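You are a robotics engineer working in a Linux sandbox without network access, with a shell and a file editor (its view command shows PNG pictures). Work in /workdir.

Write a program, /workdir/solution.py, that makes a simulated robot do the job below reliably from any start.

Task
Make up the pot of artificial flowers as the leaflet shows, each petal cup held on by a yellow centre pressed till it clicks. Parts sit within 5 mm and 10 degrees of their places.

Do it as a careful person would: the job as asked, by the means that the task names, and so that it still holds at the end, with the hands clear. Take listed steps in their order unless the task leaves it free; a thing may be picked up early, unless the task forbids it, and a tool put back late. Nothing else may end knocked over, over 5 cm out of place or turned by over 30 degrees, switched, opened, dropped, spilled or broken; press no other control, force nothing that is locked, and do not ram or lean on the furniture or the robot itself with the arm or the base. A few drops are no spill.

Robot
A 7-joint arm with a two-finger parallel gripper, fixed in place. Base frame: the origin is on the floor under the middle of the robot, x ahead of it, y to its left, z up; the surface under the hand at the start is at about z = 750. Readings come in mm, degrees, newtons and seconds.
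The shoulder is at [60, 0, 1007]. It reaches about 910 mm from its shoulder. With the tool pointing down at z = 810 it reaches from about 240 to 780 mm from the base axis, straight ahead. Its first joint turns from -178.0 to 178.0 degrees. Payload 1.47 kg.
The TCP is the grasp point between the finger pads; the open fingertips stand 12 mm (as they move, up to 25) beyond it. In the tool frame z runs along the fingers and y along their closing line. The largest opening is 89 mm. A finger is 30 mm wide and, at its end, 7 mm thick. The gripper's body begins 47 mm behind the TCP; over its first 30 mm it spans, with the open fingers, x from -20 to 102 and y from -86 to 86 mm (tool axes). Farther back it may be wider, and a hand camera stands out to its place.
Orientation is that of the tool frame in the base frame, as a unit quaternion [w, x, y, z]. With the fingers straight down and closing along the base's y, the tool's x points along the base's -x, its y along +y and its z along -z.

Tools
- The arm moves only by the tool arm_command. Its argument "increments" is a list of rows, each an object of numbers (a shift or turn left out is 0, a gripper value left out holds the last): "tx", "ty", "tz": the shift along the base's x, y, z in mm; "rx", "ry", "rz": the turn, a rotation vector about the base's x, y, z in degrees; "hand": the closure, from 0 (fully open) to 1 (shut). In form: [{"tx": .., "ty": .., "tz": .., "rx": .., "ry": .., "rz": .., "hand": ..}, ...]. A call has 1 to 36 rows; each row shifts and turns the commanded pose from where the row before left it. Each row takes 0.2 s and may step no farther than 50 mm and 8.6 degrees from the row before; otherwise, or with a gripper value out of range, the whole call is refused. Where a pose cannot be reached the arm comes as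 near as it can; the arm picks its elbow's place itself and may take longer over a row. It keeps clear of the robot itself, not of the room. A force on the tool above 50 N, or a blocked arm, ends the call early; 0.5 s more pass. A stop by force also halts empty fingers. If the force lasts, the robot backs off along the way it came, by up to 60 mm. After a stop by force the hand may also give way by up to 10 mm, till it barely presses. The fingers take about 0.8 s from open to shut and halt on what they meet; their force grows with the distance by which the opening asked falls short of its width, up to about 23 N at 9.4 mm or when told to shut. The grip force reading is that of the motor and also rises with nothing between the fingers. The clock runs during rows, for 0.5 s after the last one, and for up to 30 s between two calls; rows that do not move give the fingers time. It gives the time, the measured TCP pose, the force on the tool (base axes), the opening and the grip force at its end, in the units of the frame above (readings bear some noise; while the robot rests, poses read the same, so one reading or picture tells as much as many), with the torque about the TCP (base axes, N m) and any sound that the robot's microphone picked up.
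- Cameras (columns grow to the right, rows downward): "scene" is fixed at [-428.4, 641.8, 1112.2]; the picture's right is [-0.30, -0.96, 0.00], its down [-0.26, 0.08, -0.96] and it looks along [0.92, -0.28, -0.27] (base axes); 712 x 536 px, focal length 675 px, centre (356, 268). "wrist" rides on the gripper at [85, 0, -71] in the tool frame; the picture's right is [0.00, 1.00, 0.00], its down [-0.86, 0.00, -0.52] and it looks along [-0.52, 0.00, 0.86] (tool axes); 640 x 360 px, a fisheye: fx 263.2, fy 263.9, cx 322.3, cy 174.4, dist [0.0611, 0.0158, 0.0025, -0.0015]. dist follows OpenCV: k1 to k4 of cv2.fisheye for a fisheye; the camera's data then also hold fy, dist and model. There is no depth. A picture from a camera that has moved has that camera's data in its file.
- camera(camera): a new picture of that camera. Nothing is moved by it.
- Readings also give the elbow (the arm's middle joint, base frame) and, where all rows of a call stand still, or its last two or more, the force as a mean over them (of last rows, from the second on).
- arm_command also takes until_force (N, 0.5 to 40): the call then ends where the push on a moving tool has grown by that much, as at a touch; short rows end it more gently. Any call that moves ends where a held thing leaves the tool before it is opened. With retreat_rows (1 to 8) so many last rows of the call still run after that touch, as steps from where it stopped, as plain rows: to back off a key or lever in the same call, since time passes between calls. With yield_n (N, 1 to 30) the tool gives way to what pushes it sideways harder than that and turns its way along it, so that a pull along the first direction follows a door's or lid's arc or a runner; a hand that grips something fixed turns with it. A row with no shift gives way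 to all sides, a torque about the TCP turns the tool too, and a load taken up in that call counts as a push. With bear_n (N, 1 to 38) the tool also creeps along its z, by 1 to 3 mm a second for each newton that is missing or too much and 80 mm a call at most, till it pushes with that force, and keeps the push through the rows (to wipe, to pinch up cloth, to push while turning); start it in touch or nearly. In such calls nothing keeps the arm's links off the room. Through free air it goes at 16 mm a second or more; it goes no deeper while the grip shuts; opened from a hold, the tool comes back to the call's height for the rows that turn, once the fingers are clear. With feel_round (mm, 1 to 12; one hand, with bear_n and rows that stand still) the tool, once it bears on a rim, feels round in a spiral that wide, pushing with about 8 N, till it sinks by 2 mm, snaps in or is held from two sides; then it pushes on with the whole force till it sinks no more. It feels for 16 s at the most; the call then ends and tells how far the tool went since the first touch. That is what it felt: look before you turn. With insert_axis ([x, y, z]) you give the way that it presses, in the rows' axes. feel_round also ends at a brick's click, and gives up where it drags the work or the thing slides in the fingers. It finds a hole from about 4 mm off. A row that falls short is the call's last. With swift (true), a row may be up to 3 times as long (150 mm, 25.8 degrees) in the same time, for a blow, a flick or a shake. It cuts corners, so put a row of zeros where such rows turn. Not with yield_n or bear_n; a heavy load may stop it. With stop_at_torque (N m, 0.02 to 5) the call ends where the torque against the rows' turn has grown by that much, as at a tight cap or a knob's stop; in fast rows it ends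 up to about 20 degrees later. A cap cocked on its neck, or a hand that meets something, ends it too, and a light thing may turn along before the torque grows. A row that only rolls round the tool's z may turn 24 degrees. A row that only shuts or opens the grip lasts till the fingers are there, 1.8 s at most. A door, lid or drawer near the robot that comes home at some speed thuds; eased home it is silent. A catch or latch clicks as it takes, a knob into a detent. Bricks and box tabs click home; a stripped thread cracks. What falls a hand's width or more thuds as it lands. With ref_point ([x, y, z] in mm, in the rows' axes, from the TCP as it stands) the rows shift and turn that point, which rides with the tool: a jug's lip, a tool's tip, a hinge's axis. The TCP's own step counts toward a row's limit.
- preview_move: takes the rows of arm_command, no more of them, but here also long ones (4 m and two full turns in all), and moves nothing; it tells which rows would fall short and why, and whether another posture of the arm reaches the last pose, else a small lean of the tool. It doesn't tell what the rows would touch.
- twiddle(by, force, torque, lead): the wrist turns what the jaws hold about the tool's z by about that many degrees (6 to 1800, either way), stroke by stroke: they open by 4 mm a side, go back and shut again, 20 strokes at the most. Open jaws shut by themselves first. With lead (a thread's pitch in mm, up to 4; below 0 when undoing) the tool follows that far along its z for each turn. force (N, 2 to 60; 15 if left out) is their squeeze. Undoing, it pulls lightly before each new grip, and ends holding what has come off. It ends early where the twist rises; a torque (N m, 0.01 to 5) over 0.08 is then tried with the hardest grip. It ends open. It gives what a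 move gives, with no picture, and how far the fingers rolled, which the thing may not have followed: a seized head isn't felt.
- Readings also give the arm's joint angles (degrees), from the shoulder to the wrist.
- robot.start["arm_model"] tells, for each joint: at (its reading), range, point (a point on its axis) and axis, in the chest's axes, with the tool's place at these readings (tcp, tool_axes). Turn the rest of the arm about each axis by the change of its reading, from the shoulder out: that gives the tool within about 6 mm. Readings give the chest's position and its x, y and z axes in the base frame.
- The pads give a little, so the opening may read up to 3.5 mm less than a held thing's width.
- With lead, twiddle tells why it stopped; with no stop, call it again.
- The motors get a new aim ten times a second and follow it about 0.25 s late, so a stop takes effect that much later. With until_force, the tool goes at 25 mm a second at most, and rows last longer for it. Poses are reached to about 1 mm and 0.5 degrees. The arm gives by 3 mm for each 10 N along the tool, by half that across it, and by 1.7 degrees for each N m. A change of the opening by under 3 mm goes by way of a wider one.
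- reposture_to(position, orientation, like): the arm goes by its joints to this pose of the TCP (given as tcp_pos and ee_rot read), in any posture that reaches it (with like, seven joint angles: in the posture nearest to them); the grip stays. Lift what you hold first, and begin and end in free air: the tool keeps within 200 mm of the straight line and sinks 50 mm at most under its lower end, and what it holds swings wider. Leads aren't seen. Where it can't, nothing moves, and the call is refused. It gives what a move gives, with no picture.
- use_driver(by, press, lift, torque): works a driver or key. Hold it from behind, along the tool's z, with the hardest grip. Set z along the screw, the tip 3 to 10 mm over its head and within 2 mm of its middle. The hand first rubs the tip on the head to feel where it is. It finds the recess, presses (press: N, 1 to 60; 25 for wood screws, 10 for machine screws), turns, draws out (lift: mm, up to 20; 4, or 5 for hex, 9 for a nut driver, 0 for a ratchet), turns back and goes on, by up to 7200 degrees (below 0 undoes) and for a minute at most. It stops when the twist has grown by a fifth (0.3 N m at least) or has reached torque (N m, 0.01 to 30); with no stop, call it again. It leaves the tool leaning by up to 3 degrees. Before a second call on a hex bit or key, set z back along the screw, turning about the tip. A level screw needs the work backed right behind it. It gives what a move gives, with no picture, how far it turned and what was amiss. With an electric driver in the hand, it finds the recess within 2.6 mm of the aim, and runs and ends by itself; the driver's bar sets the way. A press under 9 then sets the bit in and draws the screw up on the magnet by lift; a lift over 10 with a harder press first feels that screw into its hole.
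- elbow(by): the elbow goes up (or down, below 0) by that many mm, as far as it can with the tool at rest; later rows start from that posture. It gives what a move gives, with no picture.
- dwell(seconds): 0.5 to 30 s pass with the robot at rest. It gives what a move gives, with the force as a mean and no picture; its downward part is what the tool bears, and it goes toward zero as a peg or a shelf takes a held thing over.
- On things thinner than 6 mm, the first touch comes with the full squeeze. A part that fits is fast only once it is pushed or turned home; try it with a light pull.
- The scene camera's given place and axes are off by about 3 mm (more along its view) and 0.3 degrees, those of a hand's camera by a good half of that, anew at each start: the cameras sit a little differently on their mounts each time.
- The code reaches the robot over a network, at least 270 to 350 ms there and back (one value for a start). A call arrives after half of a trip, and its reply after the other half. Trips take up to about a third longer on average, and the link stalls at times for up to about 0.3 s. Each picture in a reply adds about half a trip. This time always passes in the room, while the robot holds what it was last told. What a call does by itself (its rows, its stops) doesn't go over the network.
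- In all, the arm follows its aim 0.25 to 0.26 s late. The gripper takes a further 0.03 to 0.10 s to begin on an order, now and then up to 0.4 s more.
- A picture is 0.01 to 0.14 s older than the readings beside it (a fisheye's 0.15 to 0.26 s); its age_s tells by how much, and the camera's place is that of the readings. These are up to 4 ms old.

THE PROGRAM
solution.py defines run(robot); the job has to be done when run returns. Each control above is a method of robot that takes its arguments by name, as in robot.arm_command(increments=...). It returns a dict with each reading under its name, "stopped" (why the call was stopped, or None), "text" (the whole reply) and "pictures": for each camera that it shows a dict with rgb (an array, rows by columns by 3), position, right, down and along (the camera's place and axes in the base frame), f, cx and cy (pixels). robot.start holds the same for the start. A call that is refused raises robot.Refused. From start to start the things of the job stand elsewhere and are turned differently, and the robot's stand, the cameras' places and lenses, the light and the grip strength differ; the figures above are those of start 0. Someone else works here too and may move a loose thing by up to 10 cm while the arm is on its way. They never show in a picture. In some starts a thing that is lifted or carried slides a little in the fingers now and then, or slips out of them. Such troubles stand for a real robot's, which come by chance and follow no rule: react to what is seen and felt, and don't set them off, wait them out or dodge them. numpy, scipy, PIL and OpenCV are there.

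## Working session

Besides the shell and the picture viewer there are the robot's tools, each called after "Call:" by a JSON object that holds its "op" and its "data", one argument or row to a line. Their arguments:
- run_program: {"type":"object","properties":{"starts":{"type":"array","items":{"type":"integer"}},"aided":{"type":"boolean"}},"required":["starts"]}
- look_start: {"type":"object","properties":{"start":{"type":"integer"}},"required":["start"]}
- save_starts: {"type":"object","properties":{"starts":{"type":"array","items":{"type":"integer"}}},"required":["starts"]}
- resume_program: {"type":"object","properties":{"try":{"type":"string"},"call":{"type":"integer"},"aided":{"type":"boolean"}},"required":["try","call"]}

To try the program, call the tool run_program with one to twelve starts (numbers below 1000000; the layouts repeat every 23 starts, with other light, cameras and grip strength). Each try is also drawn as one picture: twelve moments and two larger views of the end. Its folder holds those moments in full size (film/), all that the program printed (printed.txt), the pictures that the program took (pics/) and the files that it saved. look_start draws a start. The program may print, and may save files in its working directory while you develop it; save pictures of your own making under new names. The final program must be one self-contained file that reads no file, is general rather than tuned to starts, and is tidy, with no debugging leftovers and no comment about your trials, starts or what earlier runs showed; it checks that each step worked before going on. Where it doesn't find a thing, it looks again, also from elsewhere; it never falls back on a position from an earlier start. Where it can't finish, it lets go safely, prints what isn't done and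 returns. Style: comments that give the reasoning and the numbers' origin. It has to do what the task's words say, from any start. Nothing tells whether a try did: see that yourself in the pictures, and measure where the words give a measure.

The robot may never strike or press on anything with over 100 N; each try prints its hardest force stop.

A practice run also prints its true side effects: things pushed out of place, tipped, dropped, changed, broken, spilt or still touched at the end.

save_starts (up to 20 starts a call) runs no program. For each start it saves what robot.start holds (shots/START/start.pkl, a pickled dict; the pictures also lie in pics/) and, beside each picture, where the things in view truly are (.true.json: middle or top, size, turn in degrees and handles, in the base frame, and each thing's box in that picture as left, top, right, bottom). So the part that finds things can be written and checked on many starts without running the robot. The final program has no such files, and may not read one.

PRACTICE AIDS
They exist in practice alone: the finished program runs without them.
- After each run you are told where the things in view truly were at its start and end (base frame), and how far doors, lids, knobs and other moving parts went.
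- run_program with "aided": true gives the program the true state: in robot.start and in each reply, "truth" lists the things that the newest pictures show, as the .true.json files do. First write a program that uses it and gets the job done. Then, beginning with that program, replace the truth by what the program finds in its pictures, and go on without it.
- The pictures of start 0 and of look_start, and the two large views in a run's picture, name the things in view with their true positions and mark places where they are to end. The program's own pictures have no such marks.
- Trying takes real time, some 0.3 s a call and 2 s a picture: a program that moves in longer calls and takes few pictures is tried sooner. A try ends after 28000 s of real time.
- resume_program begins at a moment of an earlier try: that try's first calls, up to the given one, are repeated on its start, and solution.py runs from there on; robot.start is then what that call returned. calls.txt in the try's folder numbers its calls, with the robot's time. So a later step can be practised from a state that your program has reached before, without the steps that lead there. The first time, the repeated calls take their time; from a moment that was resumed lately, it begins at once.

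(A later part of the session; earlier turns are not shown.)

```bash
cd /workdir && cat src/h_job.py
```

```text
# ---------------------------------------------------------------------------------------------------------- the job

COUNTS = {POT: 1, BLOCK: 1, HOLDER: 9, SPRIG: 4, STEM: 4, SPIKE: 1, CUP: 4, CENTRE: 4}
# The leaflet's steps: each kind, and the block's holes that its parts go into or stand over.
STEPS = [(BLOCK, Block.MIDDLE), (SPRIG, Block.CORNERS), (STEM, Block.SIDES), (CUP, Block.SIDES),
         (CENTRE, Block.SIDES), (SPIKE, Block.MIDDLE)]
ON_STEM = {CUP: STEM, CENTRE: CUP}              # what has to be there first


class Joint:
    """How a part goes home: its `way` from the first touch to its seat, how far `short` of that a stop may seem to be,
    how far off it may be and still `enter`, the `force` that tells a stop, the `step` of a row while it feels its way,
    and the `play` that frees the fingers."""

    def __init__(self, way, short, enter, force, step, play):
        self.way, self.short, self.enter, self.force, self.step, self.play = way, short, enter, force, step, play

    def misses(self):
        """Where to try, in the tool's x and y: on the spot, then round it; first along x, where the camera is least sure."""
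        ring = [(0, 0), (0, 0), (1, 0), (-1, 0), (0, 1), (0, -1), (1.6, 1), (-1.6, -1), (1.6, -1), (-1.6, 1)]
        return np.array(ring) * self.enter


# Pocket 60.5 for a block of 58; holes of 7.9 for feet that taper to 2.6; sockets of 4.5 for pins that taper to 2.2. The
# depths are those at which the parts come to a stop.
JOINTS = {BLOCK: Joint(17.0, 4.0, 1.3, 7.0, 1.2, 8.0), SPRIG: Joint(31.0, 6.0, 2.3, 3.0, 1.5, 10.0),
          STEM: Joint(28.5, 6.0, 2.3, 3.0, 1.5, 12.0), SPIKE: Joint(26.5, 6.0, 2.3, 3.0, 1.5, 12.0),
          CUP: Joint(15.0, 8.0, 1.1, 2.5, 0.8, 10.0), CENTRE: Joint(9.5, None, 1.1, 3.0, 0.6, 6.0)}
# A 5.7 mm shaft in a 7.9 mm hole of that depth has 4 degrees of play, and its weight takes them up outward.
SAG = 4.0


class Job(Worker):
    """Makes up the pot. A place is a kind of part and a hole of the block."""

    def __init__(self, robot):
        super().__init__(robot)
        self.overview = []              # the first pictures of the table

    def part_at(self, kind, hole):
        return next((thing for thing in self.scene.all(kind) if thing.home == hole), None)

    # ---- getting to know the table

    def find_table(self):
        """Finds the mat, the leaflet behind it and the things on it."""
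        pictures = []
        for toward in (25, -15, 65, -55, 105):
            self.stand_over(toward)
            pictures.append(self.picture())
            mat = find_mat(pictures)
            if mat:
                break
        else:
            raise Missing("the mat with the parts is not to be seen")
        self.white = mat_colour(pictures, mat)
        self.scene = scene = Scene(mat)
        for picture in pictures:
            picture.classify(self.white)
        scene.find_leaflet(pictures)
        self.overview = pictures = pictures + self.survey()
        fit(mat, pictures, level_moves(3, 0.7))
        scene.find_leaflet(pictures)
        self.take_stock(pictures)

    def take_stock(self, pictures):
        """Looks in the pictures for every thing that is missing from what is known."""
        scene = self.scene
        known = list(scene.things)  #dev
        for kind, count in COUNTS.items():
            if kind is STEM and len(scene.all(STEM) + scene.all(SPIKE)) < COUNTS[STEM] + COUNTS[SPIKE]:
                scene.find_standing(pictures)
            if len(scene.all(kind)) < count:
                scene.find(kind, pictures, count - len(scene.all(kind)))
        log("stock", *[thing for thing in scene.things if thing not in known])  #dev

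    def calibrate(self):
        """Finds how the camera sits on its mount: seen with the hand turned and leaned in different ways, the block's
        holes have to come out at the same places. Then all else is placed anew in the first pictures."""
        scene, block = self.scene, self.need(BLOCK)[0]
        top, away = block.pose.along(BLOCK.height), bearing(block.middle)
        pictures = [self.look(top, distance, slant, [away + side], away + yaw) for distance, slant, side, yaw in
                    ((300, 20, 0, 0), (150, 15, 0, 0), (150, 20, 90, 90), (150, 35, 0, 0), (150, 20, -90, -90),
                     (150, 25, 90, -60))]
        mouths = np.array([BLOCK.hole(key).p for key in Block.CORNERS + Block.SIDES])
        seen = []
        for picture in pictures:
            alone = Thing(BLOCK, block.pose)
            if fit(alone, [picture], np.r_[shifts(3), turns(1.5)], slacks=(4.0, 2.0, 1.2, 1.0), pull=0.001) > 0.6:
                seen.append((picture, picture.project(alone.pose.to_world(mouths))))
        if len(seen) < len(pictures) - 1:
            raise Lost(block, "the stem block is not where it was taken to be")

        def unpack(guess):
            return (self.mount * Pose(guess[:3], turn(guess[3:6])),
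                    flat_pose(block.pose.p + guess[6:9], block.pose.yaw + guess[9]))

        def errors(guess):
            mount, pose = unpack(guess)
            off = [picture.pixels((picture.tool * mount).to_local(pose.to_world(mouths))) - pixels
                   for picture, pixels in seen]
            # Pixels are good to about 0.3; the mount to 2 mm and 0.2 degrees, by the robot's description.
            return np.r_[np.ravel(off) / 0.3, guess[:3] / 2, guess[3:6] / 0.2]
        result = least_squares(lambda guess: errors(guess - 10), np.full(10, 10.0), diff_step=0.003, loss="soft_l1")
        log("calibrate", len(seen), result.x - 10, "rms", np.sqrt(np.mean(result.fun ** 2)), block)  #dev
        if np.mean(result.fun ** 2) > 4:
            raise Lost(block, "the stem block has moved between the pictures")
        self.mount, block.pose = unpack(result.x - 10)
        for picture in self.overview:
            picture.camera = picture.tool * self.mount
        for thing in scene.things:
            if thing is not block:
                scene.fit_resting(thing, nearest(self.overview, thing.middle, 4), 0.7)
        self.take_stock(self.overview)

    def need(self, kind):
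        """The loose things of a kind; if none is known, they are looked for anew, from other places each time."""
        for spread, shift in ((70, 0), (30, 70), (-40, -70)):
            if not self.scene.loose(kind):
                self.take_stock(self.survey(spread, shift))
        if not self.scene.loose(kind):
            raise Missing(f"no {kind.name} is to be found")
        return self.scene.loose(kind)

    def search(self, thing):
        """Looks for a thing that has gone, first round where it was and then all over the table; the mat may have slid,
        too. A part that was put into the pot and shows nowhere else is taken to be there after all."""
        scene, kind = self.scene, thing.kind
        if thing.home is None:
            scene.things.remove(thing)
        spot = np.r_[thing.middle[:2], MAT_Z]
        pictures = [self.look(spot, 300, 18, [bearing(spot) + side]) for side in (0, 110, -110)]
        others = list(scene.things)
        scene.find(kind, pictures, 1)
        if scene.things == others:
            pictures += self.survey(50)
            mat = Thing(MAT, scene.mat.pose)
            if fit(mat, pictures, level_moves(6, 1.5)) > match(scene.mat, pictures) + 0.15:
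                change = mat.pose * scene.mat.pose.inverse()
                for each in scene.things + [scene.mat]:
                    each.pose = change * each.pose
            if kind in (STEM, SPIKE):
                scene.find_standing(pictures)
            if scene.things == others:
                scene.find(kind, pictures, 1)
        log("search", *[thing for thing in scene.things if thing not in others])  #dev
        if thing.home and scene.things != others:
            scene.things.remove(thing)
        scene.ghosts.append(Thing(kind, thing.pose))
        self.take_stock(pictures)

    # ---- the places

    def seat(self, kind, hole):
        """The pose of a part that is home in a place."""
        if kind is BLOCK:
            return self.need(POT)[0].pose * Pose(UP * Pot.POCKET_FLOOR)
        if kind in ON_STEM:
            return self.part_at(STEM, hole).pose * Pose(UP * (CUP_SEAT if kind is CUP else CENTRE_SEAT))
        return self.scene.all(BLOCK)[0].pose * BLOCK.hole(hole) * Pose(-UP * JOINTS[kind].way)

    def carriers(self, kind, hole):
        """What the fingers come close to by design: the pot round the block, the flower under a cup or a centre."""
        if kind is BLOCK:
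            return self.scene.all(POT)
        return [self.part_at(below, hole) for below in (STEM, CUP) if kind in ON_STEM]

    def move_pot(self, change):
        for thing in self.scene.things:
            if thing.kind is POT or thing.home is not None:
                thing.pose = change * thing.pose

    def track_pot(self, picture, gain=0.08):
        """Fits the pot, or the block's empty holes once that is in; False if they do not show. The pot seldom moves, so
        what is known stands unless the picture suits another pose better by `gain`."""
        seen = Thing(POT, self.scene.all(POT)[0].pose)
        block = self.part_at(BLOCK, (0, 0))
        if block:
            keys = [key for key in Block.CORNERS + Block.SIDES + Block.MIDDLE
                    if not any(self.part_at(kind, key) for kind in (SPRIG, STEM, SPIKE))
                    and picture.shows(block.pose.to_world(BLOCK.hole(key).p))]
            if not keys:
                return False
            seen = Thing(Holes(keys), block.pose)
        known, before = seen.pose, match(seen, [picture])
        score = fit(seen, [picture], level_moves(1.5, 1.0))
        log("track", seen, seen.pose.p - known.p, wrap(seen.pose.yaw - known.yaw), before, len(keys) if block else 0)  #dev
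        if score > max(before + gain, 0.5):
            self.move_pot(seen.pose * known.inverse())
        return score > 0.4

    def find_pot(self):
        """Looks down at the pot between the flowers; where it has been moved, finds it by its rim."""
        def look_down(distance):
            pot = self.scene.all(POT)[0]
            return self.look(pot.middle, distance, 8, pot.pose.yaw + np.arange(45, 360, 90.0))

        if self.track_pot(look_down(290)):
            return
        pot, table = self.scene.all(POT)[0], Scene(self.scene.mat)
        table.leaflet = self.scene.leaflet
        pictures = [self.look(pot.middle, 320, 15, [bearing(pot.middle) + side]) for side in (90, -90)]
        tries = [table.explain(POT, place, pictures) for place in table.signs(POT, pictures)[:6] + [pot.middle]]
        found = max(filter(None, tries), key=lambda thing: thing.score, default=None)
        log("find pot", found)  #dev
        if not found or found.score < 0.35:
            raise Setback("the pot is not to be seen")
        self.move_pot(flat_pose(found.pose.p, pot.pose.yaw + wrap(found.pose.yaw - pot.pose.yaw, 90)) * pot.pose.inverse())
        self.track_pot(look_down(270), 0.0)

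    def track_stem(self, hole, pictures):
        """Fits a stem, which leans loosely in its hole, and moves its cup along with it; False if it does not show."""
        stem, cup = self.part_at(STEM, hole), self.part_at(CUP, hole)
        seen = Thing(FLOWER if cup else STEM, stem.pose, sunk=85.0)
        moves = np.r_[turns(2.0, stem.pose.R.T[:2]), shifts(0.5 if len(pictures) > 1 else 0.05, stem.pose.z)]
        fit(seen, pictures, moves, stem.pose.along(stem.sunk / 2), (6.0, 3.0, 1.5, 1.0), contrast=0.8 if cup else 0.4)
        log("stem", seen, "tip moved", seen.pose.along(126) - stem.pose.along(126), [match(seen, [p]) for p in pictures])  #dev
        if max(match(seen, [picture]) for picture in pictures) < (0.2 if cup else 0.4):
            return False
        stem.pose = seen.pose
        if cup:
            cup.pose = self.seat(CUP, hole)
        return True

    # ---- one part

    def fetch(self, kind, hole):
        """Picks up the loose part that is easiest to take to the place. One that cannot be taken there as it lies is
        first carried to a free spot."""
        def shifting(hold):
            return self.placing(kind, hold.pose, hold.width + 8, spots, [thing])[0]

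        seats, carriers = [(0.0, self.seat(kind, hole))], self.carriers(kind, hole)
        inserting = {hold: self.placing(kind, hold.pose, hold.width + 8, seats, carriers)[0] for hold in HOLDS[kind]}
        least = min(hold.cost + cost for hold, cost in inserting.items())
        if least == np.inf:
            raise Setback("the hand cannot get to its place")
        thing = None
        for _ in range(6):
            plans = [(min(self.picking(each, HOLDS[kind], inserting.get)[0] - least,
                          7 + self.picking(each, SHIFTING_HOLDS[kind])[0]), each) for each in self.need(kind)]
            inspected, thing = thing, min(plans, key=lambda plan: plan[0])[1]
            if thing is not inspected:
                self.inspect(thing)
            cost, direct = self.picking(thing, HOLDS[kind], inserting.get)
            log("fetch", thing, "cost", cost, least, [plan[0] for plan in plans])  #dev
            if cost > least + 8:
                spots = self.free_seats(thing)
                shift_cost, shift = self.picking(thing, SHIFTING_HOLDS[kind] + HOLDS[kind], shifting)
                log("shift", shift_cost, len(spots))  #dev
                if min(shift_cost, cost - least) > 22:
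                    self.nudge(thing)
                    continue
                if shift_cost + least + 1 < cost:
                    self.grasp(thing, *shift[1:])
                    self.put_down(spots)
                    continue
            self.grasp(thing, *direct[1:])
            return self.measure_clearly()
        raise Setback(f"the {kind.name} cannot be grasped where it is")

    def sight(self, kind, hole, tool):
        """Pictures of the stem that a held part is to go on; once the part is over it, it hides the pin. From over the
        pot's middle a bare head shows against the plain mat."""
        seat = self.seat(kind, hole)
        if kind is CUP:
            return [self.look(seat.p, 150, 18, [bearing(seat.z) + side]) for side in (130, -130)]
        return [self.look(seat.p, 150, 25, bearing(tool.R[:, 0]) + np.array([80, -80]))]

    def approach(self, kind, hole):
        """Brings the held part over its place and sights that anew. Returns the tool's pose for the part at home."""
        for last in (False, True):
            seat = self.seat(kind, hole)
            _, best = self.placing(kind, self.in_hand, self.hold.width + 8, [(0.0, seat)],
                                   [self.held, *self.carriers(kind, hole)])
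            if best is None:
                raise Setback(f"the {kind.name} cannot be put in as it is held")
            tool = best[1]
            pictures = self.sight(kind, hole, tool) if kind in ON_STEM else []
            if kind is BLOCK:
                self.track_pot(self.look(self.scene.all(POT)[0].middle, 200, 5, [bearing(tool.R[:, 0])]), 0.0)
            self.travel(tool.moved(seat.z * (JOINTS[kind].way + (30 if kind in ON_STEM else 16))))
            pictures.append(self.picture())
            if not kind.long:
                self.measure_held(pictures[-1])
                held = self.in_hand.to_world(kind.balls[:, :3])
                pictures = [picture.without([picture.tool.to_world(held)]) for picture in pictures]
            if self.track_stem(hole, pictures) if kind in ON_STEM else self.track_pot(pictures[-1]) or last:
                return self.aligned(kind, tool, self.in_hand, self.seat(kind, hole))
            if not last:
                self.find_pot()
        raise Lost(self.part_at(ON_STEM[kind], hole), f"the {ON_STEM[kind].name} is not in its place")

    def push(self, kind, tool, seat):
        """Sets the held part over its place and pushes it in by feel. True if it came home: a centre clicks, the
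        others come to a stop at their full depth."""
        arm, joint = self.arm, JOINTS[kind]
        over = tool.moved(seat.z * (joint.way + 3))
        if arm.feel(over, 4, joint.force):
            arm.settle(over, self.in_hand.p, seat.z, joint.enter / 3)
            arm.feel(tool.moved(-seat.z * 6), joint.step, joint.force)
        foot = seat.to_local(arm.pose.to_world(self.in_hand.p))
        log("push", kind.name, "foot", frame(seat.z, arm.pose.R[:, 0]).T @ seat.R @ foot, "force", arm.pose.R.T @ arm.force, bool(arm.stopped), [l for l in arm.text.split("\n") if "heard" in l])  #dev
        if "snap" in arm.text if kind is CENTRE else arm.stopped and foot[2] < joint.short:
            return True
        arm.feel(arm.aim.moved(seat.z * max(joint.way + 8 - foot[2], 1)), 4, 10)
        return False

    def insert(self, kind, hole):
        """Takes the held part to its place, and tries until it is home. After a miss it may have slid in the fingers."""
        joint, thing = JOINTS[kind], self.held
        for number, miss in enumerate(joint.misses()):
            if number % 3 == 1 and kind.long:
                self.measure_clearly()
            tool, seat = self.approach(kind, hole), self.seat(kind, hole)
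            if self.push(kind, tool.moved(frame(seat.z, tool.R[:, 0])[:, :2] @ miss), seat):
                self.release(joint.play)
                thing.home, thing.pose = hole, seat
                if kind.long:
                    thing.sunk, pivot = joint.way, seat.along(joint.way / 2)
                    axes = turn(unit(np.cross(UP, seat.z)) * SAG * (kind is STEM)) @ seat.R
                    thing.pose = Pose(pivot - axes[:, 2] * joint.way / 2, axes)
                return
        raise Setback(f"the {kind.name} does not go in")

    def shows_home(self, thing, picture):
        if thing.kind is BLOCK:
            return self.track_pot(picture, 0.0)
        if thing.kind is CUP:
            return self.track_stem(thing.home, [picture])
        rod = self.part_at(STEM, thing.home) if thing.kind is CENTRE else thing
        seen = Thing(thing.kind, thing.pose, sunk=thing.sunk + 40 * (thing.kind in (STEM, SPIKE)))
        fit(seen, [picture], turns(2.0, thing.pose.R.T[:2]), rod.pose.along(rod.sunk / 2))
        log("check", seen, seen.middle - thing.middle)  #dev
        return seen.score > 0.35

    def check(self, thing):
        """Looks whether a part stands in its place now that the fingers are off it; in doubt, from two more sides."""
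        outward = bearing(thing.pose.z)
        if not self.shows_home(thing, self.picture()) and \
                not any(self.shows_home(thing, self.look(thing.middle, 170, 22, [outward + side])) for side in (130, -130)):
            raise Lost(thing, f"the {thing.kind.name} did not stay in its place")

    def recover(self, setback):
        """Empties the hand after a setback, and finds again what has gone."""
        arm, lost = self.arm, [setback.thing] if isinstance(setback, Lost) else []
        if self.held and not arm.holding:
            self.held.pose = arm.pose * self.in_hand
            lost, self.held = lost + [self.held], None
        try:
            if self.held:
                self.put_down()
        except Lost as gone:
            lost.append(gone.thing)
        for thing in lost:
            self.search(thing)

    def ready_for(self, kind, hole):
        """Whether a place is empty, and what it rests on is there."""
        under = self.part_at(ON_STEM[kind], hole) if kind in ON_STEM else kind is BLOCK or self.part_at(BLOCK, (0, 0))
        return bool(under) and not self.part_at(kind, hole)

    def fill(self, kind, hole):
        """Gets a part into a place."""
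        log("==", kind.name, hole)  #dev
        if self.ready_for(kind, hole):
            self.fetch(kind, hole)
            self.insert(kind, hole)
            self.check(self.part_at(kind, hole))

    # ---- the whole

    def persist(self, step, *arguments):
        """Does a step, with a few fresh starts after setbacks; the last round only clears up. True if it was done."""
        setback = None
        for left in range(9, -1, -1):
            try:
                self.recover(setback)
                if left:
                    step(*arguments)
                return left > 0
            except Missing as why:
                print(f"Left out: {why}.")
                break
            except Setback as why:
                print(f"Setback: {why}.")
                setback = why
        return False

    def stand_clear(self):
        """Ends with the hand empty and high over the table. What found no free spot is set down where it hangs."""
        if self.arm.holding:
            self.arm.feel(self.arm.aim.moved(UP * (TABLE_Z - self.arm.aim.p[2])), 4, 2)
            self.release(10)
        self.stand_over(bearing(self.arm.pose.p))

    def make_up(self):
        """Takes the steps in order, and goes round once more for what was left out. Returns the places left empty."""
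        places = [(kind, hole) for kind, holes in STEPS for hole in holes]
        if self.persist(self.find_table) and self.persist(self.need, POT) and self.persist(self.calibrate):
            for place in 2 * places:
                if self.ready_for(*place):
                    self.persist(self.fill, *place)
            places = [place for place in places if not self.part_at(*place)]
        try:
            self.stand_clear()
        except Setback as why:
            print(f"The hand could not be raised: {why}.")
        return places


def run(robot):
    empty = Job(robot).make_up()
    for kind, hole in empty:
        print(f"Not done: the {kind.name} " + ("in the pot." if kind is BLOCK else f"at hole {hole} of the block."))
    if not empty:
        print("The pot of flowers is made up.")
```

```bash
cd /workdir && cat src/g_worker.py
```

```text
# ---------------------------------------------------------------------------------------------------------- handling

class Hold:
    """A way to hold a part. The pads pinch it `height` above its foot, where it is `width` wide; that point lies
    `across` from the pads' middle line and `depth` from their tips. The foot points `slant` degrees off the fingers'
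    direction, toward the camera. The fingers come and go `play` wider than the part, and have got it if they shut to
    within `leeway` of its width."""

    def __init__(self, height, width, slant, across, depth, play, cost, leeway):
        self.height, self.width, self.play, self.cost, self.leeway = height, width, play, cost, leeway
        self.pinch = np.array([across, 0, tip_reach(width) - depth])
        foot = np.array([sin(slant), 0, cos(slant)])
        self.pose = Pose(self.pinch + foot * height, frame(-foot, np.array([cos(slant), 0, -sin(slant)])))
        self.name = (height, int(slant), across, depth, play)  #dev


def holds(height, width, slants, acrosses, depth, cost=0.0, leeway=4.0):
    """Holds at one height. The first slant and offset are the best liked, and ample play is liked better than little."""
    return [Hold(height, width, slant, across, depth, play, cost + 0.3 * i + 0.4 * j + 0.8 * k, leeway)
            for i, slant in enumerate(slants) for j, across in enumerate(acrosses) for k, play in enumerate((14, 8, 5))]


# To be put in, a part is held near its top, so that the fingers stay above what is in the pot already, and with its foot
# in the camera's view. A centre is pinched with a corner of the pads: their whole width would wedge in the cup's rim
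# as they open. If it reads any thinner than it is, it has been caught by its rounded top.
HOLDS = {
    BLOCK: holds(28, 58, (0,), (0, 10, -10), 6),
    SPRIG: holds(96, 12, (45, 55, 35, 65), (9,), 6),
    STEM: holds(110, 14, (0, 15, -15), (0,), 12) + holds(110, 14, (50, 60, 40), (-12,), 4, 1.0),
    SPIKE: holds(155, 15, (0, 15, -15), (0,), 9) + holds(150, 15, (50, 60, 40), (-12,), 4, 1.0),
    CUP: holds(17, 48, (0,), (0,), 10) + holds(17, 48, (-10, -20), (0,), 10, 1.0),
    CENTRE: holds(20, 12.3, (-15, -22), (-8,), 3.5, leeway=0.7) + holds(20, 12.3, (15, 22), (8,), 3.5, 1.5, leeway=0.7)}
# What lies on its side is taken at a slant and tipped up; past 40 degrees toward it, the camera would meet the mat.
UPENDING_HOLDS = {CENTRE: holds(20, 12.3, (35, 28, 40), (-11.5,), 4), BLOCK: holds(24, 58, (-55, 35, -63, 28), (0,), 6)}
# Holds that serve only to carry a part to a free spot, from where it can be taken as above.
ACROSS_SPRIG = np.array([77, 95, 60, 110, 45, 130])
SHIFTING_HOLDS = {
    BLOCK: UPENDING_HOLDS[BLOCK] + holds(26, 58, (20, -20), (0,), 10) + holds(10, 58, (125, -145), (0,), 6)
    + holds(17, 58, (90, -90, 70, -70, 110, -110), (0,), 0) + holds(6, 58, (180,), (0,), 6),
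    SPRIG: [hold for side in (1, -1) for hold in
            holds(96, 12, side * ACROSS_SPRIG[:-1], (side * 10,), 5) + holds(36, 6, side * ACROSS_SPRIG, (side * -11,), 4)
            + holds(26, 6, side * ACROSS_SPRIG, (side * -10, 0), 4, 0.3) + holds(26, 6, side * ACROSS_SPRIG, (side * 10,), 4, 4.0)
            + holds(9, 6, side * ACROSS_SPRIG, (10, -10), 4, 1.5)],
    STEM: holds(110, 14, (88, -88), (0, 10, -10), 5) + holds(65, 6, (88, -88), (0,), 2)
    + holds(25, 6, (88, -88), (0,), 2, 1.0),
    SPIKE: holds(140, 15, (88, -88), (0, 10, -10), 5) + holds(95, 6, (88, -88), (0,), 2, 1.0),
    CUP: holds(17, 48, (0, 15, -15, 30, -30, 45, -45), (0,), 10),
    CENTRE: UPENDING_HOLDS[CENTRE] + holds(18, 12.3, (0, 15, -15, 30, -30), (0,), 6)
    + holds(12, 12.3, (90, -90), (0, 10, -10), 4.5, 1.0)}


def tightness(gap, ample):
    """The cost of a gap: nothing if it is ample, and infinite under 1 mm."""
    return np.inf if gap < 1 else 5 * ramp(gap, ample, 1) ** 2


def way_out(pose):
    """A standing part comes and goes along itself, a lying one straight up."""
    return pose.z if pose.z[2] > 0.7 else UP


def set_on_mat(kind, spot, axes):
    """The pose of a part with these axes that touches the mat, its middle over the spot."""
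    pose = Pose(spot - axes[:, 2] * kind.height / 2, axes)
    return pose.moved(UP * (MAT_Z - (pose.to_world(kind.balls[:, :3])[:, 2] - kind.balls[:, 3]).min()))


def tools_round(kind, pose, held, step):
    """The tool's poses with a part at `pose`, rolled round the part's axis; `held` is the part in the tool frame. The
    fingers point downward by 20 degrees at the least."""
    if kind.round:
        pose = Pose(pose.p, frame(pose.z, UP if abs(pose.z[2]) < 0.995 else EAST))
    rolls, tool = pose.R @ turn(UP * np.arange(0, 360, step if kind.round else kind.symmetry)[:, None]), held.inverse()
    return [Pose(pose.p + axes @ tool.p, axes @ tool.R) for axes in rolls if axes[2] @ tool.z < -sin(20)]


class Worker:
    """Looks at things, picks them up and puts them down, clear of all else."""

    def __init__(self, robot):
        self.robot, self.arm = robot, Arm(robot)
        camera = robot.start["pictures"]["wrist"]
        self.mount = self.arm.pose.inverse() * Pose(camera["position"],
                                                    np.array([camera[axis] for axis in ("right", "down", "along")]).T)
        self.white = np.array([1.0, 1.0, 0.92])         # indoor light, until the mat has been seen
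        self.scene = None
        self.held = self.hold = self.in_hand = None     # the thing, how it was taken, its pose in the tool frame
        self.failures = []                              # tool poses at which a move or a grasp went wrong

    # ---- moving

    def gap(self, room, tool):
        gap = room.hand_gap(tool, self.arm.opening)
        return min(gap, room.part_gap(self.held.kind, tool * self.in_hand)) if self.held else gap

    def cheapest(self, options, penalty, away=None):
        """The best of (cost, tool pose, ...) options, with reach, earlier failures and `penalty(option)` added:
        (cost, option). The pose has to be in reach also when it is shifted by `away(option)`."""
        best, options = (np.inf, None), sorted(options, key=lambda option: option[0])
        while options and options[0][0] < best[0]:
            some, options = options[:60], options[60:]
            tools = [option[1] for option in some] + [option[1].moved(away(option)) for option in some if away]
            strains = self.arm.reach.solve(tools)[1] + [self.failure_cost(tool) for tool in tools]
            costs = [option[0] for option in some] + strains.reshape(-1, len(some)).max(0)
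            for number in np.argsort(costs):
                if costs[number] >= best[0]:
                    break
                best = min(best, (costs[number] + penalty(some[number]), some[number]), key=lambda b: b[0])
        return best

    def failure_cost(self, tool):
        """What went wrong once may be chance, so it is not ruled out; but other ways are tried first."""
        return 4.0 * sum(length(tool.p - old.p) < 25 and np.sum(tool.R * old.R) > 1 + 2 * cos(25)
                         for old in self.failures)

    def detour(self, tool):
        """A small cost for leaning the tool and for turning it far from how it stands."""
        cosines = np.clip([-tool.z[2], (np.sum(tool.R * self.arm.aim.R) - 1) / 2], -1, 1)
        return np.degrees(np.arccos(cosines)) @ [1 / 70, 1 / 250]

    def clear_route(self, goal, ample):
        """Sets of joint angles that lead to the goal, with an `ample` gap to all things, or near the ends nearly as
        much as they have. Ways grow from both ends until they meet: first straight up, then by random steps."""
        arm, room, ends = self.arm, Room(self.scene, [self.held]), (self.arm.aim, goal)
        gaps = [self.gap(room, end) - 2 for end in ends]

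        def clear(start, end):
            return all(self.gap(room, pose) >= min([ample] + [gap for at, gap in zip(ends, gaps)
                                                              if length(pose.p - at.p) < 130])
                       for pose in arm.reach.sweep(start, end, 12, 5, eased=False)[::-1])

        joints = arm.reach.solve(ends)[0]
        joints[0, 6] = arm.joints[6] + wrap(joints[0, 6] - arm.joints[6])
        if length(arm.reach.forward(joints[:1])[0][0] - arm.aim.p) > 3:
            return None
        if clear(*joints):
            return list(joints)
        ways = [[([each], end)] for each, end in zip(joints, ends)]
        for number in range(200):
            grown, others = ways[number % 2], ways[1 - number % 2]
            if number < 20:
                way, pose = grown[0]
                pose = pose.moved(UP * (max(end.p[2] for end in ends) + 30 * (number // 2) - pose.p[2]))
            else:
                way, pose = grown[RANDOM.integers(len(grown))]
                pose = pose.moved(RANDOM.normal(0, 45, 3) + UP * 40 - heading(bearing(pose.p)) * 15)
            (via,), (strain,) = arm.reach.solve([pose])
            if strain < np.inf and len(way) < 4 and clear(way[-1], via):
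                grown.append((way + [via], pose))
                for other, _ in others[:-4:-1]:
                    if clear(via, other[-1]):
                        return (way + [via] + other[::-1])[::-1 if number % 2 else 1]
        return None

    def travel(self, goal):
        """Goes to a pose by a clear route; where the arm falls short, once more from its plain posture."""
        arm = self.arm
        arm.raise_elbow()
        for _ in range(2):
            route = self.clear_route(goal, 14) or self.clear_route(goal, 6)
            if route:
                poses = [pose for start, end in zip(route, route[1:]) if np.abs(end - start).max() > 0.2
                         for pose in arm.reach.sweep(start, end, 45, 8.0)]
                if not arm.follow(poses + [goal]):
                    raise Setback(f"the arm was stopped: {arm.stopped}")
                if length(arm.pose.p - goal.p) > 2.5:
                    arm.aim = arm.pose
                    if length(arm.pose.p - goal.p) < 15:
                        arm.straight(goal)
                if length(arm.pose.p - goal.p) < 4 and length(turn_vector(arm.pose.R @ goal.R.T)) < 2:
                    return
            log("travel: reposture", bool(route), goal.p, arm.pose.p, arm.joints)  #dev
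            self.failures.append(goal)
            self.stand_over(bearing(goal.p))
        raise Setback("there is no clear way there")

    def stand_over(self, toward):
        """Rises above all that is on the table (the leaflet ends at z = 1020) and takes the plain posture, looking down
        on the table at that bearing."""
        arm = self.arm
        arm.aim = arm.pose
        height = 1110 + (self.held.kind.height if self.held else 0) / 2
        if arm.pose.p[2] < height:
            arm.straight(arm.aim.moved(UP * min(height - arm.pose.p[2], 100)), 40)
            level = arm.pose.p[:2] * np.clip(length(arm.pose.p[:2]), 380, 620) / length(arm.pose.p[:2])
            arm.straight(Pose([*level, height], arm.aim.R), 40)
        arm.swing_to(Pose(heading(toward) * 510 + UP * height, tool_axes(heading(toward - 90) * 24, toward)))

    # ---- looking

    def picture(self):
        """A picture from where the arm rests. The camera's place is reckoned from the tool's, which the rows steer."""
        data = self.robot.camera(camera="wrist")["pictures"]["wrist"]
        return Picture(data, self.arm.pose, self.arm.opening, self.white, self.mount)

    def look(self, target, distance, slant, sides, yaw=None):
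        """A picture of a point from about that distance and slant, from one of the bearings `sides`. The point shows
        above the fingers; with a part in them, above that too."""
        pitch = CAMERA_PITCH - (22 if self.held else 8)
        options = []
        for farther, steeper, aside in [(0, 0, 0), (0, 0, 25), (0, 0, -25), (0, 12, 0), (50, 0, 0), (60, 15, 40),
                                        (60, 15, -40), (130, slant, 0)]:
            for side in sides:
                out = leaning(max(slant - steeper, 0), side + aside)
                for facing in np.arange(0, 360, 30.0):
                    axes = frame(-out, heading(facing)) @ turn([0, pitch, 0])
                    tool = Pose(target + out * (distance + farther) - axes @ CAMERA_AT, axes)
                    cost = farther / 40 + steeper / 12 + abs(aside) / 35 + self.detour(tool)
                    options.append((cost + (0 if yaw is None else abs(wrap(facing - yaw)) / 20), tool))
        room = Room(self.scene, [self.held])
        _, best = self.cheapest(options, lambda option: tightness(self.gap(room, option[1]) - 9, 10))
        if best is None:
            raise Setback("there is no clear place to look from")
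        self.travel(best[1])
        return self.picture()

    def survey(self, spread=0.0, shift=0.0):
        """Eight pictures from 330 mm over the mat, in two rows; they overlap so that several show each place."""
        mat, pictures = self.scene.mat.pose, []
        spots = [(-140, y) for y in (300, 100, -100, -300)] + [(50, y) for y in (-300, -100, 100, 300)]
        if mat.to_local(self.arm.pose.p)[1] < 0:
            spots = [(x, -y) for x, y in spots]
        for x, y in spots:
            options = []
            for lean in (24, 16, 8, 32, 0):
                for inward in (0, 0.15, 0.3, 0.5):
                    axes = tool_axes(heading(mat.yaw - 90) * lean, mat.yaw)
                    at = mat.to_world(np.array([x + np.sign(x) * spread, y + shift, 0]) * (1 - inward) + UP * 330)
                    options.append((abs(lean - 24) / 16 + inward * 5, Pose(at - axes @ CAMERA_AT, axes)))
            room = Room(self.scene, [self.held])
            _, best = self.cheapest(options, lambda option: tightness(self.gap(room, option[1]) - 9, 10))
            if best:
                self.travel(best[1])
                pictures.append(self.picture())
        return pictures

    def inspect(self, thing):
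        """Fits a loose thing anew in close pictures from two sides, since older ones may show it where it no longer is.
        A long part that lies is seen from its flanks, a short one from its ends, a leaning cup from over its opening.
        Where it turns out to rest otherwise than was thought, the pictures are taken again."""
        scene, kind = self.scene, thing.kind
        for _ in range(3):
            before = Thing(kind, thing.pose)
            slant, toward, sides = (30 if kind.long or kind is CENTRE else 20), bearing(thing.middle), ([0, 180], [90, 270])
            if 15 < thing.tilt < 135:
                toward = bearing(thing.pose.z)
                slant, sides = (30, ([90], [-90])) if kind.long else (35, ([30], [-30])) if kind is CUP \
                    else (45, ([180], [0]))
            thing.views = [self.look(thing.pose.along(kind.height * 0.6), 125 + kind.height * 0.5, slant,
                                     toward + np.array(side)) for side in sides]
            scene.fit_resting(thing, thing.views)
< truncated lines 254-271 >
..."""The best tool pose that puts a part so held on one of the (cost, pose) seats: (cost, (cost, tool, seat))."""
        room = Room(self.scene, without)
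        options = [(cost + angle(tool.z, -UP) / 50 + self.facing_cost(kind, tool, seat), tool, seat)
                   for cost, seat in seats for tool in tools_round(kind, seat, in_hand, 15.0)]

        def penalty(option):
            _, tool, seat = option
            return tightness(min(room.hand_gap(tool.moved(way_out(seat) * up), opening) for up in (0, 25, 55)), 10)
        return self.cheapest(options, penalty, lambda option: way_out(option[2]) * 55)

    @staticmethod
    def facing_cost(kind, tool, seat):
        """A lying part is laid down with the pads level. From over the pot's middle, the camera sees a side hole past
        the leaves, and the head of the stem in it against the plain mat."""
        if seat.z[2] < 0.75:
            return abs(tool.R[2, 1]) * 5
        return angle(tool.R[:, 0], -seat.z * [1, 1, 0]) / 70 if kind is not SPRIG and seat.z[2] < 0.999 else 0.0

    def picking(self, thing, choices, afterward=lambda hold: 0.0, without=None):
        """The best grasp of a thing, counting what each hold costs `afterward`: (cost, (cost, tool, hold))."""
        room, later = Room(self.scene, [thing, without]), {}
        options = [(hold.cost + self.detour(tool) + abs(tool.R[2, 1]) * 3, tool, hold)
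                   for hold in choices for tool in tools_round(thing.kind, thing.pose, hold.pose, 10.0)]

        def penalty(option):
            _, tool, hold = option
            gap = room.hand_gap(tool, hold.width)
            for back in (0, 15, 30, 50):
                if gap >= 1:
                    gap = min(gap, room.hand_gap(tool.moved(-tool.z * back), hold.width + hold.play))
            if gap < 1:
                return np.inf
            if hold not in later:
                later[hold] = afterward(hold)
            return tightness(gap, 8) + later[hold]
        return self.cheapest(options, penalty, lambda option: -option[1].z * 50)

    def free_seats(self, thing):
        """Poses on the mat's freest spots in which a part can rest and be taken again: (cost, pose)."""
        kind, mat = thing.kind, self.scene.mat.pose
        room = Room(self.scene, [thing])
        spots = level_grid(mat, *(np.arange(40 - h, h - 39, 12.0) for h in MAT_HALF)).reshape(-1, 3)
        free = np.minimum(cKDTree(room.balls[:, :2]).query(spots[:, :2])[0], 70)
        free -= np.abs(length(spots[:, :2]) - 500) / 15
        seats = []
        for _ in range(7):
            spot = spots[free.argmax()]
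            free[length(spots - spot) < 55] = -np.inf
            for tilt, _, _ in RESTS[kind][:2 if kind in UPENDING_HOLDS else 1]:
                for toward in bearing(-spot) + np.array([0, 35, -35, 70, -70, 105, -105] if tilt else [0]):
                    pose = set_on_mat(kind, spot, frame(leaning(tilt, toward), UP if tilt else heading(toward)))
                    cost = tightness(room.part_gap(kind, pose.moved(UP * 12)) - 4, 12)
                    if cost < np.inf:
                        # What is laid on its side has to be taken once more, to be stood up.
                        again, extra = (UPENDING_HOLDS[kind], 8) if tilt == 90 else (HOLDS[kind], 0)
                        cost += extra + self.picking(Thing(kind, pose), again, without=thing)[0]
                    seats.append((cost, pose))
        seats = sorted((seat for seat in seats if seat[0] < np.inf), key=lambda seat: seat[0])
        return seats[:16] + [seat for seat in seats[16:] if seat[1].z[2] < 0.01][:8]

    @staticmethod
    def aligned(kind, tool, in_hand, pose):
        """The tool pose nearest to `tool` that has the part at `pose`, but for a turn that changes nothing."""
        now = tool * in_hand
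        turned = swing(now.z, pose.z)
        if not kind.round:
            turned = turn(-pose.z * wrap(bearing(turned @ now.R[:, 0] @ pose.R), kind.symmetry)) @ turned
        return Pose(pose.p - turned @ tool.R @ in_hand.p, turned @ tool.R)

    # ---- taking and leaving

    def grasp(self, thing, tool, hold):
        """Takes a thing, lifts it clear and measures it in the fingers. A last picture from 45 mm off shows whether it
        is still there; that view may be a poor one, so in doubt it is inspected once more."""
        arm, kind = self.arm, thing.kind
        arm.grip(hold.width + hold.play)
        self.travel(tool.moved(-tool.z * 45))
        picture, planned = self.picture(), thing.middle
        log("pregrasp", thing, "scores", [match(thing, [p]) for p in thing.views + [picture]])  #dev
        if self.shows(thing, [picture]):
            self.scene.fit_resting(thing, thing.views + [picture], 0.5)
        else:
            self.inspect(thing)
            if length(thing.middle - planned) > 5:
                raise Setback(f"the {kind.name} has moved")
            self.travel(tool.moved(-tool.z * 45))
        tool = self.aligned(kind, tool, hold.pose, thing.pose)
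        stops = [arm.aim] + [tool.moved(-tool.z * far) for far in (35, 8, 0)]
        way = [pose for a, b, step in zip(stops, stops[1:], (5, 5, 2)) for pose in leg(a, b, step, 2.0, eased=False)]
        back = tool.moved(-tool.z * 45)
        self.failures.append(tool)
        if arm.follow(way, until_force=3):
            arm.settle(tool, hold.pinch, 0 * UP, 0.7 if kind is CENTRE else 1.2)
        elif length(arm.pose.p - tool.p) > 2:
            log("met", hold.name, arm.pose.R.T @ (arm.pose.p - tool.p), arm.pose.R.T @ arm.force)  #dev
            arm.straight(back)
            raise Setback(f"a finger met something on its way to the {kind.name}")
        arm.grip(0)
        log("grasp", hold.name, "width", arm.opening, "force", arm.force, "err", arm.pose.p - tool.p)  #dev
        if abs(arm.opening - hold.width) > hold.leeway:
            arm.grip(hold.width + hold.play)
            arm.straight(back)
            raise Setback(f"the fingers missed the {kind.name}")
        self.failures.pop()
        self.held, self.hold, arm.holding = thing, hold, True
        # Shutting centres the part between the pads and lines it up with them.
        seen = arm.pose.inverse() * thing.pose
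        axes = swing(seen.z, seen.z * [1, 0, 1]) @ seen.R
        self.in_hand = Pose(seen.along(hold.height) * [1, 0, 1] - axes[:, 2] * hold.height, axes)
        self.lift()

    def lift(self):
        """Draws the held part out of its holder, or lifts it the way that clears its neighbours best."""
        arm, thing = self.arm, self.held
        way = thing.pose.z * (thing.sunk + 14)
        if not thing.sunk:
            room, ways = Room(self.scene, [thing]), [UP] + list(leaning(40, np.arange(0, 360, 45.0)))
            gaps = [np.mean([min(self.gap(room, arm.aim.moved(way * far)), 6) for far in (12, 25, 40)]) for way in ways]
            way = ways[np.argmax(gaps - 1.5 * np.sign(np.arange(len(ways))))] * (25 if gaps[0] > 5 else 45)
        thing.sunk = 0.0
        if not arm.feel(arm.aim.moved(way), 4, 8):
            raise Setback(f"the {thing.kind.name} is caught")

    def measure_held(self, picture):
        """Fits the held part in a picture: first as it was, then as if it had slid. False if it does not show well. The
        camera lies in the plane between the pads, so of a shift in that plane it sees only the part across its view;
        a larger one is taken to have gone downward."""
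        tool, kind, pinch = picture.tool, self.held.kind, picture.tool.to_world(self.hold.pinch)
        y, pose, long = tool.R[:, 1], tool * self.in_hand, kind.long
        small = np.r_[shifts(0.8, unit(np.cross(y, pinch - picture.camera.p))), shifts(0.7, y),
                      turns(1.5 if long else 0.5, y), turns(1.0 if long else 0.5, np.cross(y, pose.z))]
        if not kind.round:
            small = np.r_[small, turns(1.5, pose.z)]
        tries = [Thing(Foot(kind) if long else kind, pose) for _ in range(2)]
        fit(tries[0], [picture], small, pinch, (3.0, 2.0, 1.0), contrast=0.6)
        fit(tries[1], [picture], np.r_[small, shifts(4, unit(UP - y * y[2])), turns(6, y)], pinch, (8.0, 4.0, 2.0, 1.0),
            contrast=0.6)
        best = tries[1] if tries[1].score > tries[0].score + 0.05 else tries[0]
        now = tool.inverse() * best.pose
        shows = match(Thing(Foot(kind, alone=True), best.pose), [picture], 0.6) if long else best.score
        log("held", best, "foot", now.p - self.in_hand.p, "turn", angle(now.z, self.in_hand.z), [t.score for t in tries], "shows", shows)  #dev
        if shows > 0.3:
            self.in_hand = now
        return shows > 0.3

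    def measure_clearly(self):
        """Measures the held part; a long one with nothing but the mat or the table behind its foot."""
        arm, kind, room = self.arm, self.held.kind, Room(self.scene, [self.held])

        def clutter(tool):
            foot = tool.to_world(self.in_hand.p)
            sight = unit(foot - tool.to_world(CAMERA_AT))
            if sight[2] > -0.3:
                return np.inf
            line = foot + sight * np.linspace(0, (TABLE_Z - foot[2]) / sight[2], 20)[:, None]
            edge = abs(self.scene.beyond_mat(line[-1]))
            return tightness(min(room.tree.query(line)[0].min(), edge, self.scene.before_leaflet(line[-1])) - 10, 10)

        if (not kind.long or clutter(arm.pose) < 1) and self.measure_held(self.picture()):
            return
        for nearest_spot in (25, 90):
            options = []
            for shift in level_grid(Pose(0 * UP), *2 * [np.arange(-200, 201, 25.0)]).reshape(-1, 3):
                for up in (0, 40, 90):
                    if length(shift) >= nearest_spot:
                        options.append(((length(shift) + up) / 60, arm.aim.moved(shift + UP * up)))
            _, best = self.cheapest(options, lambda option: clutter(option[1])
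                                    + tightness(self.gap(room, option[1]) - 9, 10))
            if best:
                self.travel(best[1])
            if self.measure_held(self.picture()):
                return
        raise Setback(f"the {kind.name} does not show in the fingers")

    def release(self, play):
        """Opens by `play`, and draws the fingers off along the part and back."""
        arm, thing = self.arm, self.held
        thing.pose = arm.pose * self.in_hand
        self.held, arm.holding = None, False
        arm.grip(arm.opening + play)
        away = unit(way_out(thing.pose) - arm.aim.z)
        arm.feel(arm.aim.moved(away * 16), 4, 3)
        arm.straight(arm.aim.moved(away * 29))

    def put_down(self, seats=None):
        """Sets the held part down by feel on a free spot of the mat. Where the hand cannot lay it flat, it is let go
        with one end on the mat, as nearly flat as may be."""
        arm, thing, kind = self.arm, self.held, self.held.kind
        seats = seats or self.free_seats(thing)
        leaned = [(cost + 2 + off / 10, set_on_mat(kind, seat.along(kind.height / 2), swing(seat.z, way) @ seat.R))
                  for cost, seat in seats for off in (22, 45)
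                  for way in [leaning(abs(angle(seat.z, UP) - off), bearing(seat.z if seat.z[2] < 0.7 else seat.p))]]
        hanging = [(cost + 20, set_on_mat(kind, seat.p, tool_axes(0 * UP, bearing(seat.p)) @ self.in_hand.R))
                   for cost, seat in seats]
        _, best = self.placing(kind, self.in_hand, self.hold.width + 8, seats + leaned + hanging, [thing])
        if best is None:
            raise Setback(f"there is no free spot for the {kind.name}")
        _, tool, seat = best
        self.travel(tool.moved(UP * 25))
        if arm.feel(tool.moved(UP * 7), 4, 2):
            arm.feel(tool.moved(-UP * 8), 1.2, 1.5)
        log("put down", kind.name, seat.p, angle(seat.z, UP), "at", (arm.pose.p - tool.p), bool(arm.stopped))  #dev
        self.release(8)
        thing.pose = seat
        self.inspect(thing)

    def pushes(self, thing):
        """Level pushes of 30 mm that would bring a part to where it can be grasped: (cost, point, direction). A long
        part swings like a rod on a table, round a point that is the farther off, the nearer its middle it is pushed."""
        kind, pose, room = thing.kind, thing.pose, Room(self.scene, [thing])
        for way in heading(bearing(pose.z) + (np.array([90, -90]) if kind.long else np.arange(0, 360, 45))):
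            for off in (-0.35, -0.2, -0.07, 0.07, 0.2, 0.35) if kind.long else (0,):
                point, after = pose.along(kind.height * (0.5 + off)), pose.moved(way * 30)
                if off:
                    pivot = pose.along(kind.height * (0.5 - 0.1 / off))
                    turned = swing((point - pivot) * [1, 1, 0], (point + way * 30 - pivot) * [1, 1, 0])
                    after = Pose(pivot + turned @ (pose.p - pivot), turned @ pose.R)
                if room.part_gap(kind, after) > min(room.part_gap(kind, pose), 0) - 3:
                    cost = self.picking(Thing(kind, after), SHIFTING_HOLDS[kind] + HOLDS[kind], without=thing)[0]
                    yield min(cost, 15), point, way

    def nudge(self, thing):
        """Pushes a part that no grasp gets at with the shut fingertips, 3 mm over the ground."""
        arm, room, others, options = self.arm, Room(self.scene), Room(self.scene, [thing]), []
        leans = [0 * UP] + [heading(toward) * lean for lean in (20, 40) for toward in range(0, 360, 45)]
        for cost, point, way in self.pushes(thing):
            for axes in [tool_axes(lean, bearing(way) + yaw) for lean in leans for yaw in (90, -90, 0, 180)]:
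                for off in range(12, 62, 6):
                    tips = np.r_[(point - way * off)[:2], self.scene.ground(point) + 3 + 17 * length(axes[:2, 2])]
                    tool = Pose(tips - axes[:, 2] * tip_reach(0), axes)
                    options.append((cost + off / 8 + self.detour(tool), tool, way))

        def penalty(option):
            _, tool, way = option
            gap = Room.FAR
            for where, shift in [(room, -tool.z * far) for far in (0, 15, 30, 50)] + [(others, way * 18), (others, way * 36)]:
                gap = min(gap, where.hand_gap(tool.moved(shift), 0)) if gap >= 1 else gap
            return tightness(gap, 5)
        _, best = self.cheapest(options, penalty, lambda option: -option[1].z * 50)
        if best is None:
            raise Setback(f"the {thing.kind.name} cannot be grasped where it is")
        _, tool, way = best
        log("nudge", best[0], thing.pose.to_local(tool.along(25)), way, angle(tool.z, -UP), room.hand_gap(tool, 0))  #dev
        arm.grip(0)
        self.travel(tool.moved(-tool.z * 45))
        self.failures.append(tool)
        if arm.feel(tool, 4, 3):
            arm.feel(tool.moved(way * 36), 2, 2)
            thing.pose = thing.pose.moved(way * (way @ (arm.pose.p - tool.p)) / 2)
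            arm.straight(arm.aim.moved(-way * 4))
        arm.straight(arm.aim.moved(-tool.z * 45))
        self.inspect(thing)
```

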